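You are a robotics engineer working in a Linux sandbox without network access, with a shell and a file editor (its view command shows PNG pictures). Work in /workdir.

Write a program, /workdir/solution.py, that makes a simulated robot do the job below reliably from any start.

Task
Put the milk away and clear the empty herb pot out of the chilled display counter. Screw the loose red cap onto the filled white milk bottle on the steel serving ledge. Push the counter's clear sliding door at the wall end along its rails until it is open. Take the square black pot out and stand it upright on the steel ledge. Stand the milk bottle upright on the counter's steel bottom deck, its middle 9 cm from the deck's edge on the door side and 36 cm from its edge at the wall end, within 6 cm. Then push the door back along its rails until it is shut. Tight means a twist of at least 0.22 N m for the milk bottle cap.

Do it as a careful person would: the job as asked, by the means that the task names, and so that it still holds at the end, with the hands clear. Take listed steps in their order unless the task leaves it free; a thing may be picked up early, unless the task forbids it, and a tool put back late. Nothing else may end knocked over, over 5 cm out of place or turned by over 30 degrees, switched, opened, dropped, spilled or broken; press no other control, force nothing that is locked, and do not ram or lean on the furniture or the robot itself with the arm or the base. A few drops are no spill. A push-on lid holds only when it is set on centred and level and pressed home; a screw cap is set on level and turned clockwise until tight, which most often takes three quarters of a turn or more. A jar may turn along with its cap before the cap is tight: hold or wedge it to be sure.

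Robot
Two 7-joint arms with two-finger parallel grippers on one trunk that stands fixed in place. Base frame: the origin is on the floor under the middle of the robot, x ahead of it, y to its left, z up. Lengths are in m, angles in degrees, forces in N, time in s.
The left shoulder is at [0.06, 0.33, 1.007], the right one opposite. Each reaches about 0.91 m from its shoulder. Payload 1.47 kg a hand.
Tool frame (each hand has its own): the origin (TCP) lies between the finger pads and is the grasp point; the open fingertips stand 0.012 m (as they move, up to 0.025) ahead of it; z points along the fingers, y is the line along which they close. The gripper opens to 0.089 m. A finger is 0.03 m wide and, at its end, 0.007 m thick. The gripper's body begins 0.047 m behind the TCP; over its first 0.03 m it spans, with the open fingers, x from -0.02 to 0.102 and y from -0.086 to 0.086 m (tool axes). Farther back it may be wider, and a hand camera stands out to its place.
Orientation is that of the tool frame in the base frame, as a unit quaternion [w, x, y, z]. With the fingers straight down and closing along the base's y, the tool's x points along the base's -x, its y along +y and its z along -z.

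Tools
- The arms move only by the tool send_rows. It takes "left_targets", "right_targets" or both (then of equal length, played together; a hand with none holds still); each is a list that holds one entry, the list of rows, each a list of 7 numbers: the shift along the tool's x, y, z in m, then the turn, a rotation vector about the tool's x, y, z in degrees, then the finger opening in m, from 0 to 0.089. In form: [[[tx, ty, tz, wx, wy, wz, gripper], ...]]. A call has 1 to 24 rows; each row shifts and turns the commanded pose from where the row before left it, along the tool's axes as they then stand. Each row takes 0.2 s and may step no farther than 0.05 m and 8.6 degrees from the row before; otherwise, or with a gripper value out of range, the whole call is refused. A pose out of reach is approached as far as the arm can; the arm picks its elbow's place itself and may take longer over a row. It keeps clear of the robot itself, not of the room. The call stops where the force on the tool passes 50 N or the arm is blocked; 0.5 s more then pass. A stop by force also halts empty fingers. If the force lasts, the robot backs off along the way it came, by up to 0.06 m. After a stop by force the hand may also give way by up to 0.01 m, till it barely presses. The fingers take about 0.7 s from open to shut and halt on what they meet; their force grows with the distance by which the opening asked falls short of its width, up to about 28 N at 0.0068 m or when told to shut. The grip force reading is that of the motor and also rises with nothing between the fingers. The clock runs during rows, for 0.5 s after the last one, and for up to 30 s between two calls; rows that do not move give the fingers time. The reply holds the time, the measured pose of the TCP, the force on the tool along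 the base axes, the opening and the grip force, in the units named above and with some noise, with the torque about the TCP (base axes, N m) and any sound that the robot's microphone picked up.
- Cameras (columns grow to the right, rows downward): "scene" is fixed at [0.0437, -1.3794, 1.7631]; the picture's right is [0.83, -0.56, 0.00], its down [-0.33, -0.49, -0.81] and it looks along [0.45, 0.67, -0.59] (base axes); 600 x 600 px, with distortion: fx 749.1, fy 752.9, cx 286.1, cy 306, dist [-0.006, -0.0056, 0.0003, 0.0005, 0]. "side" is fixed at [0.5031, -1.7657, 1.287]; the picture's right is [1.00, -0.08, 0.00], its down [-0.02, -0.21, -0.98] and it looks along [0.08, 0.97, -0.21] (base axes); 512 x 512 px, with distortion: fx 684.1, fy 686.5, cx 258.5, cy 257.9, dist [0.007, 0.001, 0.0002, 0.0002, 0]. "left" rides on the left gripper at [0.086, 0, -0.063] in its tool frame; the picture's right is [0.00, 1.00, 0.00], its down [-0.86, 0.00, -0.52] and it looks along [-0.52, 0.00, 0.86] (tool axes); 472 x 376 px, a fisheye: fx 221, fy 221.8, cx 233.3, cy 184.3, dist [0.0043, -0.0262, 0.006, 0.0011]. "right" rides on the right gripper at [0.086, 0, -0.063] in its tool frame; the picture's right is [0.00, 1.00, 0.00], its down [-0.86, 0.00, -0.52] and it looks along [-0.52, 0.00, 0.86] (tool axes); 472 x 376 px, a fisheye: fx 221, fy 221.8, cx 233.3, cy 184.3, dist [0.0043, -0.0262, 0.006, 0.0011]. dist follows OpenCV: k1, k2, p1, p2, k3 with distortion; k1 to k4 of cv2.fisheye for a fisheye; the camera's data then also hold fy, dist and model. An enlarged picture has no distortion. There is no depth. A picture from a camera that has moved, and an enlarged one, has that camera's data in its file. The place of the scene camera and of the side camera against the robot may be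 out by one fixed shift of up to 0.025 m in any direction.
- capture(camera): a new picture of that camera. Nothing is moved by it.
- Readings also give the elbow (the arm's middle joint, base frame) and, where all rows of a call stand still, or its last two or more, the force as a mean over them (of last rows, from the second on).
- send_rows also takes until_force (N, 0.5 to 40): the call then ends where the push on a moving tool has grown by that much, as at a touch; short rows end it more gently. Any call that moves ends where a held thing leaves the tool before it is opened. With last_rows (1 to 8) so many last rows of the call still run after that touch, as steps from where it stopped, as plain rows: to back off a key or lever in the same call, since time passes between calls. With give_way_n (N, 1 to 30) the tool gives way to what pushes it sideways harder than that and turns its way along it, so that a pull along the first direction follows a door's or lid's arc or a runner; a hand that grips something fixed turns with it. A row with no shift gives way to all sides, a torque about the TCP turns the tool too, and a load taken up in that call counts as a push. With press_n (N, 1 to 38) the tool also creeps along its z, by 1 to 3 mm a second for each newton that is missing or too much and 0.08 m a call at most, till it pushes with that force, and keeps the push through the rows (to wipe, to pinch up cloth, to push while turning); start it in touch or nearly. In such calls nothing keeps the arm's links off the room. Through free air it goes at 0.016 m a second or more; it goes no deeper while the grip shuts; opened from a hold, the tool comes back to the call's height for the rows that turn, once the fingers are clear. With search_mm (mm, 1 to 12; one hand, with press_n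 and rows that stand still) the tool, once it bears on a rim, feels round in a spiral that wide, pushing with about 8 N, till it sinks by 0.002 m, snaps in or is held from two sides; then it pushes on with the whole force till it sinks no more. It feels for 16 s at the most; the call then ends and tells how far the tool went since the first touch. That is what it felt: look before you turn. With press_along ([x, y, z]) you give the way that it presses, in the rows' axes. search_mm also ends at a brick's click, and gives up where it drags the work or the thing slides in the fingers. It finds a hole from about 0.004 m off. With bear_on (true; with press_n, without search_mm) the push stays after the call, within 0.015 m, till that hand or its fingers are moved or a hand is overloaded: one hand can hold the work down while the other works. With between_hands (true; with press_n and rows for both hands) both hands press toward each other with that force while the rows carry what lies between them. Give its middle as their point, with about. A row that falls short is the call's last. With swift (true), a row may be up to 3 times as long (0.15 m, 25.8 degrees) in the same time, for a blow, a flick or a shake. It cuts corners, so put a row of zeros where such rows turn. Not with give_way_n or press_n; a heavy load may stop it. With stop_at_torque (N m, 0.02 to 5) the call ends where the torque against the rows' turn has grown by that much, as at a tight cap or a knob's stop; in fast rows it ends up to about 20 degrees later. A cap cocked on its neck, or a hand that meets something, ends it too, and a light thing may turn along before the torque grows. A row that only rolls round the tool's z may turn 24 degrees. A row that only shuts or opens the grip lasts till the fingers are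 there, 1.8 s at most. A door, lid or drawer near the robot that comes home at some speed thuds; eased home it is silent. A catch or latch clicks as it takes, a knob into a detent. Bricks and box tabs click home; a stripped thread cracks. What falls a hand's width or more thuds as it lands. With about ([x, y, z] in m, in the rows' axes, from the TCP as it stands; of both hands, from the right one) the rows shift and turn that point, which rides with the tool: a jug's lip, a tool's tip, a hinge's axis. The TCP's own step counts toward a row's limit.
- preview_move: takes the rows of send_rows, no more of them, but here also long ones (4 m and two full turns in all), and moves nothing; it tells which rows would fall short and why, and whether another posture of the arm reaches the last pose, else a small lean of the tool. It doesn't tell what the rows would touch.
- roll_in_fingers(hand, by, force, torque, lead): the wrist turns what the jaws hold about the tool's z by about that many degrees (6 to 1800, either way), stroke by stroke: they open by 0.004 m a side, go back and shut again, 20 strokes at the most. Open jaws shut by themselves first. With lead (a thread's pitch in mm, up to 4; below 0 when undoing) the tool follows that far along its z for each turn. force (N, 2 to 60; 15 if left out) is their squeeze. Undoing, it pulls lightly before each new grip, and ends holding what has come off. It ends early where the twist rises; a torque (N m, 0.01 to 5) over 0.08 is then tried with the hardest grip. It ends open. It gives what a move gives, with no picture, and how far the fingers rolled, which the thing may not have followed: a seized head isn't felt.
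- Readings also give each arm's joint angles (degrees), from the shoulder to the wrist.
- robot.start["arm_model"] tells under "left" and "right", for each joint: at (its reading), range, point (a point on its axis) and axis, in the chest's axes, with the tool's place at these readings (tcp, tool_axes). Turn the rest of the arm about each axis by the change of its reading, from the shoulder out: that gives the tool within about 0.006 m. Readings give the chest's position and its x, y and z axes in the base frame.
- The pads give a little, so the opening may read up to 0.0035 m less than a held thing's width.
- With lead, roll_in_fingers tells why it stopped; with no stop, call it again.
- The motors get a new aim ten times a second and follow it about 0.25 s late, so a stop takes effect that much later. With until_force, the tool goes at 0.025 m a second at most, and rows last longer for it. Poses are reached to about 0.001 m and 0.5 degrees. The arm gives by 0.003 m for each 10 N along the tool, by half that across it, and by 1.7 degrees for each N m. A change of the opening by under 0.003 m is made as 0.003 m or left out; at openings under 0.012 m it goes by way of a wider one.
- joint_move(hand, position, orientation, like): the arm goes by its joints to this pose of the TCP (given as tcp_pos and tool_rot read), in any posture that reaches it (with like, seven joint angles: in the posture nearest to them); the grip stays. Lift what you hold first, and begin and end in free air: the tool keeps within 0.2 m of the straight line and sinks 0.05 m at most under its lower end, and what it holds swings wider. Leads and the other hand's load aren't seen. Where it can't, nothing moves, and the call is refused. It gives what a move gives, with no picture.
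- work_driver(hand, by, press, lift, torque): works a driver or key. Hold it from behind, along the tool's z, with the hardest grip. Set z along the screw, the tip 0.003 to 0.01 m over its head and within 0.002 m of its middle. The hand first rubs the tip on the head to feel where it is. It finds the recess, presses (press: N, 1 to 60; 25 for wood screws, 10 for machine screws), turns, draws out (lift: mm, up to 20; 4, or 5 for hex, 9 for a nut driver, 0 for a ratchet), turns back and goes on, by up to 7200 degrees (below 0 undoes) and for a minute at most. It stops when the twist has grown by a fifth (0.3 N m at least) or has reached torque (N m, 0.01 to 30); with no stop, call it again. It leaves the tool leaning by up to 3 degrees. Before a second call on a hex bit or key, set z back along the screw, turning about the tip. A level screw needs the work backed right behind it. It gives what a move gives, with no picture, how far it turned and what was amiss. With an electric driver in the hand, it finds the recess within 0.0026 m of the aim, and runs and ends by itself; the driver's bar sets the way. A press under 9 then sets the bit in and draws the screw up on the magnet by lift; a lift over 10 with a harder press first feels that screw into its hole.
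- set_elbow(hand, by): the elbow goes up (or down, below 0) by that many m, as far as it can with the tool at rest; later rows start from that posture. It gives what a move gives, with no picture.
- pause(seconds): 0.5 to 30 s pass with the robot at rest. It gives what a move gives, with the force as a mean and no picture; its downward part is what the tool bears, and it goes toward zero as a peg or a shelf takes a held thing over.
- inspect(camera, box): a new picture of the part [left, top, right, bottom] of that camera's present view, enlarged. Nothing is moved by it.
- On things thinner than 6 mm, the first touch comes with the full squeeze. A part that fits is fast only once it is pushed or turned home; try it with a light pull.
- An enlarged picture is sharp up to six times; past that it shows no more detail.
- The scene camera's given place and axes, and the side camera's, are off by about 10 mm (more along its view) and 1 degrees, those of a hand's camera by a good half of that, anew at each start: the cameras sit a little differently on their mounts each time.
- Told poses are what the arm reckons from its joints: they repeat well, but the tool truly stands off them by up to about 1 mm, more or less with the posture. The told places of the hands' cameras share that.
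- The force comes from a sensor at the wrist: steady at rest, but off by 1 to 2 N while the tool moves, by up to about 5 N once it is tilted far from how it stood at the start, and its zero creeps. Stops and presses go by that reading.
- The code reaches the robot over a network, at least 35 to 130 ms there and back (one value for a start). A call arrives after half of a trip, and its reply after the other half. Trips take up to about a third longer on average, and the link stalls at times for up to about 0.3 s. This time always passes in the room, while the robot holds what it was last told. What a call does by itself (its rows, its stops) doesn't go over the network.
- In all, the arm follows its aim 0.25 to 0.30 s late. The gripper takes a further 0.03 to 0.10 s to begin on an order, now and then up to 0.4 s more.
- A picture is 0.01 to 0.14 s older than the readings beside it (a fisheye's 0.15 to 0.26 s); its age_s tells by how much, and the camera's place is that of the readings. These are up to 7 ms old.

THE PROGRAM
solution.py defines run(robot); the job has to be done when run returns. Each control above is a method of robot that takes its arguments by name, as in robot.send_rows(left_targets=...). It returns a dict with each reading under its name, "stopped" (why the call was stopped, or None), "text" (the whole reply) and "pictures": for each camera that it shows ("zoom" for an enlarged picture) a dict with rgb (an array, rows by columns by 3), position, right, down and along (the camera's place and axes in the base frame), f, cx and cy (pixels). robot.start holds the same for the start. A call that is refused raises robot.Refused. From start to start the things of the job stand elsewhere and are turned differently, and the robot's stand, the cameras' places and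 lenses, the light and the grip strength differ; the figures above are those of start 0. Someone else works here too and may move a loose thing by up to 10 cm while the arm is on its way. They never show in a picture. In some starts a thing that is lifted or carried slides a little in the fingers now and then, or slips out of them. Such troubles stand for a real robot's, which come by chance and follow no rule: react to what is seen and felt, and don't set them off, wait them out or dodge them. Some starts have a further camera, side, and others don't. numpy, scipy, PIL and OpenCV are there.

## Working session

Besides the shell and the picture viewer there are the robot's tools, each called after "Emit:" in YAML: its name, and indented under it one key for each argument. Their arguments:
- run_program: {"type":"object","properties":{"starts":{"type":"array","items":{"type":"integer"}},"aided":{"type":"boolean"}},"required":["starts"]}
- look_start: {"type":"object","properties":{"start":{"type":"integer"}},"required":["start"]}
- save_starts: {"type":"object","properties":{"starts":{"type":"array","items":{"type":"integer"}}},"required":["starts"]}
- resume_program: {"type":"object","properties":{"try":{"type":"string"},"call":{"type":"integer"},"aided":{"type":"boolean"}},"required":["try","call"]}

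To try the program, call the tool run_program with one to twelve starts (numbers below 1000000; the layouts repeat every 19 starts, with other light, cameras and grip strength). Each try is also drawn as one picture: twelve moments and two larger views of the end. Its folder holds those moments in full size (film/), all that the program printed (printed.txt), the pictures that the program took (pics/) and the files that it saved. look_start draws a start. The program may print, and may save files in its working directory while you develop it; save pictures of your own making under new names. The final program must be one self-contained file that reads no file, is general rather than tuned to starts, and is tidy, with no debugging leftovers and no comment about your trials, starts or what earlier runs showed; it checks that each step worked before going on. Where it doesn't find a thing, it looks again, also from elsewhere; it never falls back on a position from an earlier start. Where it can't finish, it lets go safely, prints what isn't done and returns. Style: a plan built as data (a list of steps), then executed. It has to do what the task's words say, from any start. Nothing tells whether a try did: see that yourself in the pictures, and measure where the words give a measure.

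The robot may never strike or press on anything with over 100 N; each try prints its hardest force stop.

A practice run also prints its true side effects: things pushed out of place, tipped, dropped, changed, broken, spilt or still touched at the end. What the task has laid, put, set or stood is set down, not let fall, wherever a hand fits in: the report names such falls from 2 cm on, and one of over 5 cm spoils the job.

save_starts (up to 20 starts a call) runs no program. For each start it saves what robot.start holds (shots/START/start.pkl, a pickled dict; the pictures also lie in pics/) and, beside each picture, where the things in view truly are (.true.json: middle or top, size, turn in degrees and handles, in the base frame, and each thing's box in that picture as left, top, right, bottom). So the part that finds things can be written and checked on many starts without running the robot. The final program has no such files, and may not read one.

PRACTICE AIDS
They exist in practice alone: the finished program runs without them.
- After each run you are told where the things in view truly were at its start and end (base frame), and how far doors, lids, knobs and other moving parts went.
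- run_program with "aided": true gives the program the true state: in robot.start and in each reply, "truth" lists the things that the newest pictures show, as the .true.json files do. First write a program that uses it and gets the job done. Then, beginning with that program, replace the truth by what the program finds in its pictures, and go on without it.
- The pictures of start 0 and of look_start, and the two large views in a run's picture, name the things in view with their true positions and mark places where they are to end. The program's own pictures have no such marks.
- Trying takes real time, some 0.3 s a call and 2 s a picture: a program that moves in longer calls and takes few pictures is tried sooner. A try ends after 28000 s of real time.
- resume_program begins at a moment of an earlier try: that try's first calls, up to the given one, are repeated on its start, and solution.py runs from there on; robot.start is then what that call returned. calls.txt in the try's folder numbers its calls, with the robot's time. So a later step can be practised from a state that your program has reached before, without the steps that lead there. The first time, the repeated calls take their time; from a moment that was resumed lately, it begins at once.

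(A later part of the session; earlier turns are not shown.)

```bash
cd /workdir/dev/src; cat j_steps.py; cat ../common.py ../fake.py ../brief.sh ../ev.py ../exp/drop.py
```

```text
# --------------------------------------------------------------------------- the steps

TIGHT_TWIST = 0.42
HANDLE_PLAY = 0.022


def locate_counter(job):
    """Find the counter roughly, and a resting place for each arm beside it."""
    body = job.body
    views = list(body.first_views.values())
    counter, score = find_counter(views)
    for rise, swing in ((0.06, 25), (0.0, -50)):
        if score > 0.6:
            break
        for hand in HANDS:
            here = body.pose(hand)
            body.glide(hand, [Pose(here.p + rise * UP, spin(swing) @ here.R)])
            views.append(body.picture(hand))
        counter, score = find_counter(views)
    LOG("counter", counter.origin.round(4), round(counter.yaw, 2), round(score, 2))
    if score < 0.4:
        raise Trouble("the counter is not to be seen")
    job.room = Room(counter)
    for hand, side in zip(HANDS, (1, -1)):
        places = [body.arms[hand].shoulder + [ahead, side * out, 0.12]
                  for ahead, out in ((0.25, 0.08), (0.22, 0.0), (0.15, 0.2))]
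        choices = job.choose([Route(hand, [Pose(place, aim(0, 90, False))], WIDE_OPEN, 0.3 * rank)
                              for rank, place in enumerate(places)])
        if not choices:
            raise Trouble(f"the {hand} arm has no place to rest")
        job.rests[hand] = choices[0].trail[0]


def survey(job):
    """See the cap and the bottle from several sides, to learn how the hand cameras sit."""
    body, room = job.body, job.room
    views = list(body.first_views.values())
    for kind in (CAP, OPEN_BOTTLE):
        job.find(kind, HANDS)
    for hand in HANDS:
        used = []
        for share in (0.5, 0.9, 0.1):
            cap, collar = vertices(room.things["cap"]), vertices(room.things["bottle"])
            points = np.vstack([cap] * round(20 - 20 * share) + [collar] * round(30 * share))
            headings = [(heading, sum(3 * max(0.0, 1 - abs(wrapped(heading - other)) / 60) for other in used))
                        for heading in room.counter.yaw + np.arange(-120, 121, 15)]
            route = job.view_from([hand], points, headings, 0.33)
            if route:
                used.append(route.note)
                views.append(body.picture(hand))
                for kind in (CAP, OPEN_BOTTLE):
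                    job.look(hand, kind)
    body.mounts, things = calibrate(job.sightings, body.mounts)
    LOG("mounts", {h: (np.round(m[:3] * 1000, 1).tolist(), np.degrees(m[3:]).round(2).tolist()) for h, m in body.mounts.items()}, [CHECK(t) for t in things.values()])
    room.things.update(things)
    room.counter, score = refine_counter([view.mounted(body.mounts[view.hand]) for view in views],
                                         room.counter, (0.012, 0.006, 0.003))
    LOG("counter", room.counter.origin.round(4), round(room.counter.yaw, 2), round(score, 2))
    if score < 0.4:
        raise Trouble("the counter's edges do not show well enough")


def roll_room(arm, posture):
    """How far the wrist can still turn the tool clockwise, and the other way."""
    tool, _, axes = arm.forward(posture[None])
    up, down = math.degrees(arm.high[6] - posture[6]), math.degrees(posture[6] - arm.low[6])
    return (up, down) if axes[0, 6] @ tool.R[0, :, 2] > 0 else (down, up)


def fetch_cap(job):
    """Pick the cap up from above and hold it over the bottle; gives the hand."""
    room = job.room

    def over_bottle(pose):
        return [Pose(at_height(place, CAP_CARRIED), pose.R) for place in (pose.p, room.things["bottle"].foot)]

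    def plan(without):
        routes = [route._replace(keys=route.keys + ([] if without else over_bottle(route.keys[-1])))
                  for route in cap_grasps(room.things["cap"], room.counter)]
        return job.choose(routes, ["cap", "ledge", *without], lambda choice: max(0.0, 300 - roll_room(
            job.body.arms[choice.route.hand], choice.trail[-1])[0]) / 400)[:1]

    for _ in range(ATTEMPTS):
        hand, _ = job.pick("cap", lambda: job.with_room(plan, "bottle"))
        if job.bear(hand, over_bottle(job.body.pose(hand)), 0.03):
            return hand
        job.let_go(hand)
        job.find(CAP, [hand])
    raise Trouble("the cap does not stay in the fingers")


def held_cap(job, hand):
    """Where the foot of the held cap lies, seen from the TCP, or None."""
    tool = job.body.pose(hand)
    guess = Thing(CAP, tool.p - CAP_GRIP * UP, 0.0)
    cap, _, share = measure_red(job.body.zoom(hand, vertices(guess)), guess, 0.008, 0.001)
    LOG("held cap", round(share, 2), np.round((cap.foot - tool.p) @ tool.R * 1000, 1))
    return cap.foot - tool.p if share > 0.6 else None


def seat_cap(job, hand):
    """Set the held cap on the neck; gives whether it sits."""
    body = job.body
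    over = body.pose(hand)
    for search in ({}, {"search_mm": 4}):
        bottle = job.look(hand, OPEN_BOTTLE)
        offset = held_cap(job, hand)
        if bottle is None or offset is None:
            return False
        foot = bottle.foot - offset
        body.glide(hand, [Pose(foot + (BOTTLE_HEIGHT + 0.004) * UP, over.R)], 0.015)
        body.send(hand, np.zeros((10, 6)), press_n=7, **search)
        LOG("seat", np.round((body.pose(hand).p - foot) * 1000, 1))
        if body.pose(hand).p[2] - foot[2] < (SEATED_CAP_FOOT + BOTTLE_HEIGHT) / 2:
            return True
        body.glide(hand, [over])
    return False


def turn_cap(job, hand, untwisted):
    """Turn the seated cap clockwise, in as many strokes as it takes; gives the twist and the angle."""
    body, turned, short_turns = job.body, 0.0, 0

    def roll(angle, step, **options):
        count = math.ceil(abs(angle) / step)
        return body.send(hand, [[0, 0, 0, 0, 0, angle / count]] * count, **options)

    while True:
        twist, before = body.torque(hand)[2] - untwisted, body.pose(hand)
        ahead, behind = roll_room(body.arms[hand], body.posture(hand))
        if twist > TIGHT_TWIST or turned > 720 or not job.grips(hand, "cap"):
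            return twist, turned
        if ahead < 10:
            body.grip(hand, 0.054)
            roll(-min(behind - 10, 200), 16)
            body.grip(hand, 0.0)
            turned += 10
            continue
        # A stop by torque springs back, so the last degrees are turned in short plain moves.
        if short_turns > 0 or twist > 0.12:
            roll(3, 1.5, press_n=5)
            short_turns -= 1
        else:
            short_turns = 5 if roll(min(ahead - 4, 96), 4, press_n=5, stop_at_torque=0.14) else 0
        turned += max(apart(before, body.pose(hand))[1], 2)


def screw_cap(job):
    """One hand holds the bottle while the other sets the cap on and turns it tight."""
    body, room = job.body, job.room
    hand = fetch_cap(job)

    def plan():
        grasps = bottle_grasps(room.things["bottle"], room.counter, [OTHER[hand]], 0.085)
        return next(iter(job.choose(grasps, ["bottle", "cap"])), None)

    holder, way_back = job.pick("bottle", plan, eye=hand)
    over = Pose(at_height(room.things["bottle"].foot, CAP_CARRIED), body.pose(hand).R)
    body.glide(hand, [over])
    untwisted = body.torque(hand)[2]
    if not seat_cap(job, hand):
        raise Trouble("the cap does not go onto the neck")
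    del job.holds[hand].way[1:]
    seated = body.pose(hand)
    twist, turned = turn_cap(job, hand, untwisted)
    sunk = seated.p[2] - body.pose(hand).p[2]
    LOG("turned", turned, "twist", round(twist, 2), "sunk", round(sunk * 1000, 1))
    if twist < TIGHT_TWIST or turned < 180 or sunk < 0.001:
        raise Trouble("the cap does not come down tight")
    job.release(hand, [Pose(over.p, body.pose(hand).R)], 0.066)
    del room.things["cap"]
    job.release(holder, way_back)
    job.find(CAPPED_BOTTLE, [hand, holder])


def stretch(choice):
    """The cost of a route on which the elbow comes near to straight."""
    return max(0.0, 55 - math.degrees(choice.trail[:, 3].min())) / 5


def push_door(job, goal):
    """Push the door by its handle until its end stop is felt, changing hands where one falls short."""
    body, room = job.body, job.room
    for _ in range(ATTEMPTS):
        choices = job.choose(door_pushes(room, body.arms, goal), ["door", "handle"], stretch)
        if not choices:
            raise Trouble("no hand reaches the door's handle")
        route = choices[0].route
        LOG("door", route.hand, route.note, "clearance", round(choices[0].clearance, 3), "cost", round(choices[0].cost, 2))
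        hand, (entry, first, middle, last, _) = route.hand, route.keys
        job.begin(choices[0])
        if body.creep(hand, first, 7) or abs(body.grip(hand, 0.0) - HANDLE_THICKNESS) > 0.006:
            job.release(hand, [entry], route.opening)
            raise Trouble("the door's handle is not where it should be")
        body.grip(hand, HANDLE_PLAY)
        onward = unit(last.p - first.p)
        play = (HANDLE_PLAY - HANDLE_THICKNESS) / 2
        at_end = route.note == goal
        stopped = body.glide(hand, [middle, shifted(last, (-0.025 if at_end else play) * onward)], 0.025)
        if at_end and not stopped:
            stopped = body.creep(hand, shifted(last, 0.03 * onward), 9, pace=0.003)
        short = (last.p - body.pose(hand).p) @ onward + play
        LOG("door short", round(short * 1000, 1), stopped)
        room.door = route.note - np.sign(goal - room.door) * short
        centred = shifted(body.pose(hand), -play * onward)
        body.glide(hand, [centred])
        job.release(hand, [backed(centred, 0.075)], route.opening)
        if at_end and stopped and abs(short) < 0.02:
            return
    raise Trouble("the door does not reach its end stop")


def take_pot_out(job):
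    room = job.room
    pot = job.find(POT)
    for _ in range(ATTEMPTS):
        if room.on_ledge(pot):
            return
        pot = job.transfer("pot", paths_out, "bottle")
    raise Trouble("the pot does not stand on the ledge")


def put_milk_in(job):
    room = job.room
    for _ in range(ATTEMPTS):
        bottle = job.transfer("bottle", paths_in, "pot")
        off = room.counter.to_local(bottle.foot)[:2] - MILK_GOAL
        if not room.on_ledge(bottle) and np.linalg.norm(off) < 0.035 and off[0] > -0.014:
            return
    raise Trouble("the bottle does not stand at its place")


def clear_hands(job):
    for hand in HANDS:
        job.rest(hand)


# --------------------------------------------------------------------------- the plan

Step = namedtuple("Step", "what action arguments", defaults=((),))

PLAN = [
    Step("find the counter", locate_counter),
    Step("find the cap and the bottle", survey),
    Step("screw the cap onto the milk bottle", screw_cap),
    Step("push the door open", push_door, (DOOR_TRAVEL,)),
    Step("stand the herb pot on the ledge", take_pot_out),
    Step("stand the milk on the deck", put_milk_in),
    Step("push the door shut", push_door, (0.0,)),
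    Step("take the hands clear", clear_hands),
]


def run(robot):
    job = Job(robot)
    for number, step in enumerate(PLAN):
        try:
            step.action(job, *step.arguments)
        except (Trouble, robot.Refused) as trouble:
            print(f"Stopped: {trouble}.")
            print("Not done:", "; ".join(left.what for left in PLAN[number:]))
            for hand in list(job.holds):
                job.let_go(hand)
            return
        print("Done:", step.what)
import glob, json, pickle, sys, time, os
sys.path.insert(0,'/workdir/dev')
from mont import montage
exec(''.join(open(f).read() for f in sorted(glob.glob('/workdir/dev/src/*.py'))))
STARTS=sorted(int(d) for d in os.listdir('/workdir/shots'))
def start(i): return pickle.load(open(f'/workdir/shots/{i}/start.pkl','rb'))
def true(i):
    T={}
    for j in (i%19+19,i%19,i):
      for f in glob.glob(f'/workdir/shots/{j}/pics/*.true.json'):
        for t in json.load(open(f))['things']: T[t['name']]=t
    L=T['steel serving ledge']; o=np.array(L['top'])-spin(L['yaw'])@[0.065,-0.635,0]
    F=Frame(o[0],o[1],L['yaw'])
    cap=np.array(T['milk bottle cap']['centre']) if 'milk bottle cap' in T else F.to_base([0.06,-0.573,0.718])
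    return dict(counter=F,bottle=np.array(T['milk bottle']['centre']),cap=cap,pot=np.array(T['square herb pot']['centre']),potyaw=T['square herb pot']['yaw'],hascap='milk bottle cap' in T)
TOFILE=False
import builtins; print=builtins.print
def sights(pattern):
    out=[]
    for f in sorted(glob.glob(f'/workdir/runs/{pattern}/sights.pkl')):
        with open(f,'rb') as h:
            while True:
                try: s=pickle.load(h)
                except EOFError: break
                v=View.__new__(View); v.__dict__.update(s['view']); v.rgb=cv2.imdecode(v.rgb,1); v.told=Pose(*v.told)
                s['view']=v; s['run']=f.split('/')[-2]; s['cal']=not np.allclose(v.p,v.told.p); s['kind']=globals()[s['kind']]
                c=np.array(s['true']['centre']); s['foot']=c-[0,0,{'cap':0.008,'bottle':0.115,'pot':0.075}[s['kind'].name]]
                out.append(s)
    return out
def drawn(v,pts,col=(0,255,0)):
    im=v.rgb.copy()
    for p in v.project(pts):
        if np.all(np.abs(p)<5000): cv2.circle(im,tuple(int(round(x)) for x in p),1,col,-1)
    return im
def sheet(ims,name,cols=5,size=250):
    ims=[cv2.resize(i,(size,size*i.shape[0]//i.shape[1]),interpolation=cv2.INTER_AREA) for i in ims]
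    ims=[np.pad(i,((0,size-i.shape[0]),(0,0),(0,0))) for i in ims]
    ims+=[ims[0]*0]*(-len(ims)%cols)
    cv2.imwrite(f'/workdir/pics/{name}.png',np.vstack([np.hstack(ims[k:k+cols]) for k in range(0,len(ims),cols)])[...,::-1])
def helds(pattern):
    out=[]
    for f in sorted(glob.glob(f'/workdir/runs/{pattern}/held.pkl')):
        with open(f,'rb') as h:
            while True:
                try: s=pickle.load(h)
                except EOFError: break
                v=View.__new__(View); v.__dict__.update(s['view']); v.rgb=cv2.imdecode(v.rgb,1); v.told=Pose(*v.told)
                s['view']=v; s['run']=f.split('/')[-2]; s['tool']=Pose(*s['tool']); s['way']=[Pose(*k) for k in s['way']]
                out.append(s)
    return out
"""Kinematic stand-in for testing the planner: python fake.py first last [random]"""
from common import *
import common, sys
G=common.__dict__
class Refused(Exception): pass
class FakeRobot:
    Refused=Refused
    def __init__(s,i): s.start=start(i%19)
class FakeBody(Body):
    def __init__(s,robot):
        s.q=None; Body.__init__(s,robot); s.q={h:np.radians(robot.start[h+'_joint angles']) for h in HANDS}; s.w={h:0.089 for h in HANDS}
        s.hops=0; s.least=1; s.tw=0; s.W=robot.W; s.job=None; s.hold={}
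    def pose(s,h):
        if s.q is None: return Body.pose(s,h)
        t=s.arms[h].forward(s.q[h][None])[0]; return Pose(t.p[0],t.R[0])
    def posture(s,h): return s.q[h].copy()
    def width(s,h): return s.w[h]
    def force(s,h): return np.zeros(3)
    def torque(s,h): return np.array([0,0,s.tw])
    def hop(s,h,q): s.q[h]=q.copy(); s.hops+=1; return True
    def picture(s,h): return None
    def send(s,h,steps,**o):
        t=s.pose(h)
        for st in steps:
            t=Pose(t.p+t.R@st[:3],t.R@turn(np.radians(st[3:])))
            q,ok=s.arms[h].solve(Pose(t.p[None],t.R[None]),s.q[h][None],8)
            if not ok[0]: s.W['short']=s.W.get('short',0)+1; LOG('short',h,np.degrees(q[0]).round(),s.W['counter'].to_local(t.p).round(3))
            s.q[h]=q[0]
            if s.hold.get(h,(None,))[0]=='door' and 'until_force' in o:
                d=HANDLE_SHUT[1]-s.W['counter'].to_local(t.p+0.009*t.R[:,2])[1]
                if d>0.5455 or d<-0.0055: return 'stop'
        if h in s.hold and s.hold[h][0]!='door':
            n,off,R0,yaw=s.hold[h]; t=s.pose(h); M=t.R@R0.T
            s.W[n]=s.W[n]._replace(foot=at_height(t.p+M@off,s.W[n].foot[2]),yaw=yaw+heading_of(M[:,0]))
        return None
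    def grip(s,h,op):
        s.openings[h]=op; s.w[h]=op; t=s.pose(h)
        if op==0:
            for n,w,hh in (('cap',.041,.0255),('bottle',.077,.1),('pot',.06,.12)):
                if n in s.W and np.linalg.norm((t.p-s.W[n].foot)[:2])<0.01 and abs(t.p[2]-s.W[n].foot[2]-hh)<0.04:
                    s.w[h]=w; s.hold[h]=(n,s.W[n].foot-t.p,t.R,s.W[n].yaw); return w
            s.w[h]=0.011; s.hold[h]=('door',)
        elif op>0.03 and h in s.hold:
            n=s.hold.pop(h)[0]
            if n in('bottle','pot'):
                X=s.W['counter'].to_local(s.W[n].foot)[0]
                s.W[n]=s.W[n]._replace(foot=at_height(s.W[n].foot,LEDGE_TOP if X<0.15 else DECK_TOP))
        return s.w[h]
def look(self,hand,kind):
    t=self.body.W[kind.name]._replace(kind=kind); v=self.body.view_at(hand,self.body.pose(hand))
    vis=v.shows(v.project(vertices(t))).mean()
    if vis<0.6 or np.linalg.norm(v.p-t.foot)>0.7:
        LOG('NOT SEEN',kind.name,hand,round(vis,2)); self.body.W['unseen']=self.body.W.get('unseen',[])+[kind.name]; return None
    self.room.things[kind.name]=t; return t
Job.look=look
G['Body']=FakeBody
def one(i,rand):
    T=true(i%19); F=T['counter']; r=FakeRobot(i)
    W=r.W=dict(counter=F,cap=Thing(CAP,at_height(T['cap'],LEDGE_TOP),0),bottle=Thing(OPEN_BOTTLE,at_height(T['bottle'],LEDGE_TOP),0),pot=Thing(POT,at_height(T['pot'],DECK_TOP),T['potyaw']))
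    if rand:
        g=np.random.default_rng(i)
        W['pot']=Thing(POT,F.to_base([g.uniform(.25,.40),g.uniform(-.47,-.068),DECK_TOP]),g.uniform(0,360))
        while True:
            b=np.array([g.uniform(.035,.095),g.uniform(-.56,-.27),LEDGE_TOP]); c=np.array([g.uniform(.03,.1),g.uniform(-.67,-.48),LEDGE_TOP])
            if np.linalg.norm(b-c)>0.075: break
        W['bottle']=Thing(OPEN_BOTTLE,F.to_base(b),0); W['cap']=Thing(CAP,F.to_base(c),0)
    desc=' '.join(f"{n}{np.round(F.to_local(W[n].foot)[:2],2)}" for n in('cap','bottle','pot'))+f" yaw {wrapped(W['pot'].yaw-F.yaw,90):.0f} sh {np.round(F.to_local([0.06,0.33,0])[:2],2)}"
    G['find_counter']=lambda v:(F,1.0); G['refine_counter']=lambda v,f,g:(F,1.0); G['calibrate']=lambda s,m:(m,{})
    FakeBody.picture=lambda s,h:s.first_views[h]
    def seat(job,hand):
        job.body.glide(hand,[shifted(job.body.pose(hand),-0.055*UP)]); return job.body.pose(hand).p[2]
    G['seat_cap']=seat
    def turn_(job,hand,u): job.body.send(hand,[[0,0,0,0,0,8]]*int(min(290,roll_room(job.body.arms[hand],job.body.posture(hand))[0]-10)/8)); return 0.5,0
    G['turn_cap']=turn_
    logs=[]; G['LOG']=lambda *a:logs.append(' '.join(map(str,a))); globals()['LOG']=G['LOG']
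    job=Job(r); t=time.time(); res='ok'
    for st in PLAN:
        try: st.action(job,*st.arguments)
        except Trouble as e: res=f'FAIL {st.what}: {e}'; break
    desc+=' end '+' '.join(f"{n}{np.round(F.to_local(W[n].foot)[:2],2)}" for n in('bottle','pot'))
    print(i,res,desc,f"hops {job.body.hops} short {W.get('short',0)} unseen {W.get('unseen')} {time.time()-t:.0f}s",flush=True)
    if res!='ok' or 'v' in sys.argv: print('\n'.join('      '+l[:200] for l in logs if not l.startswith(('counter','mounts','turned','door short'))))
for i in (range(int(sys.argv[1]),int(sys.argv[2])) if ',' not in sys.argv[1] else map(int,filter(None,sys.argv[1].split(',')))): one(i,'random' in sys.argv)
grep -v "NOT SEEN\|pick cap\|pick bottle left h.*-[78]0" | sed 's/ clearance / c/; s/ heading / h/; s/ cost / $/; s/\[[-0-9, ]*\]$//; s/unseen .* \([0-9]*s\)/\1/; s/\(\.[0-9][0-9]\)[0-9]\{6,\}/\1/g' | awk '/^[0-9]/{print ""; print; next}{gsub(/^ +/,""); printf "%s| ", $0}' | cut -c1-700
"""events of a batch: python dev/ev.py 010"""
import glob,re,sys,numpy as np
for d in sorted(glob.glob(f'/workdir/runs/{sys.argv[1]}*'),key=lambda d:int(d.split('start')[-1])):
    out=[]; last=None; t=0
    for l in open(d+'/log.txt'):
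        m=re.match(r'\s+([\d.]+) [lr] ',l)
        if m:
            t=m.group(1)
            if 'left the tool' in l or 'blocked' in l or 'passe' in l or 'slid' in l: out.append(f'{t} '+l.split(']')[-1].strip()[:90])
        m=re.search(r'HELD (\w+) \[(.*?)\] tilt (\d+) at (.*)',l)
        if m:
            o=np.array(m.group(2).split(),float); ti=int(m.group(3))
            if last and last[0]==m.group(1) and (np.abs(o-last[1]).max()>2.5 or abs(ti-last[2])>2): out.append(f'{t} SLID {m.group(1)} {(o-last[1]).astype(int)} tilt {last[2]}->{ti} at {m.group(4)}')
            last=(m.group(1),o,ti)
        if '# pick' in l: last=None
        if re.search(r'held cap|# seat|# turned|Stopped|make room|refused',l): out.append(re.sub(r'\s+',' ',l.strip(' #\n'))[:80])
    print(d.split('/')[-1],' | '.join(out))
def drops(job):
    body, room = job.body, job.room
    g = np.random.default_rng(int(abs(body.mounts["left"][0]) * 1e7))
    for k in range(7):
        c = job.choose(cap_grasps(room.things["cap"], room.counter), ["cap", "ledge"])
        if not c: return
        hand = c[0].route.hand; job.begin(c[0]); body.glide(hand, c[0].route.keys[1:]); body.grip(hand, 0.0)
        here = body.pose(hand); h = g.uniform(0.05, 0.27)
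        over = at_height(room.counter.to_base([0.06, -0.6, 0]), here.p[2] + h)
        body.glide(hand, [shifted(here, 0.03 * UP), Pose(over, here.R)]); body.grip(hand, 0.046); body.grip(hand, 0.089)
        body.glide(hand, [Pose(at_height(over, 0.95), here.R)])
        TRUTH.pop("milk bottle cap", None); body.picture(hand); body.call("capture", camera="scene"); t = TRUTH.get("milk bottle cap")
        print("drop", round(h, 2), t and (np.round(room.counter.to_local(t["centre"]), 3), t["tilt"]))
        if t is None or t["centre"][2] < 0.7: return
        room.things["cap"] = cap = Thing(CAP, at_height(t["centre"], 0.71), 0.0)
        if t["tilt"] > 10:
            for d in (0.3, 0.18):
                r = job.view_from(HANDS, vertices(cap), [(room.counter.yaw + a, g.random()) for a in (-60, 0, 60)], d)
                if r: cv2.imwrite("odd_%d_%d.png" % (k, d * 100), body.zoom(r.hand, vertices(cap)).rgb[..., ::-1])
        if 10 < t["tilt"] < 170: return
PLAN = PLAN[:2] + [Step("drops", drops)]
```

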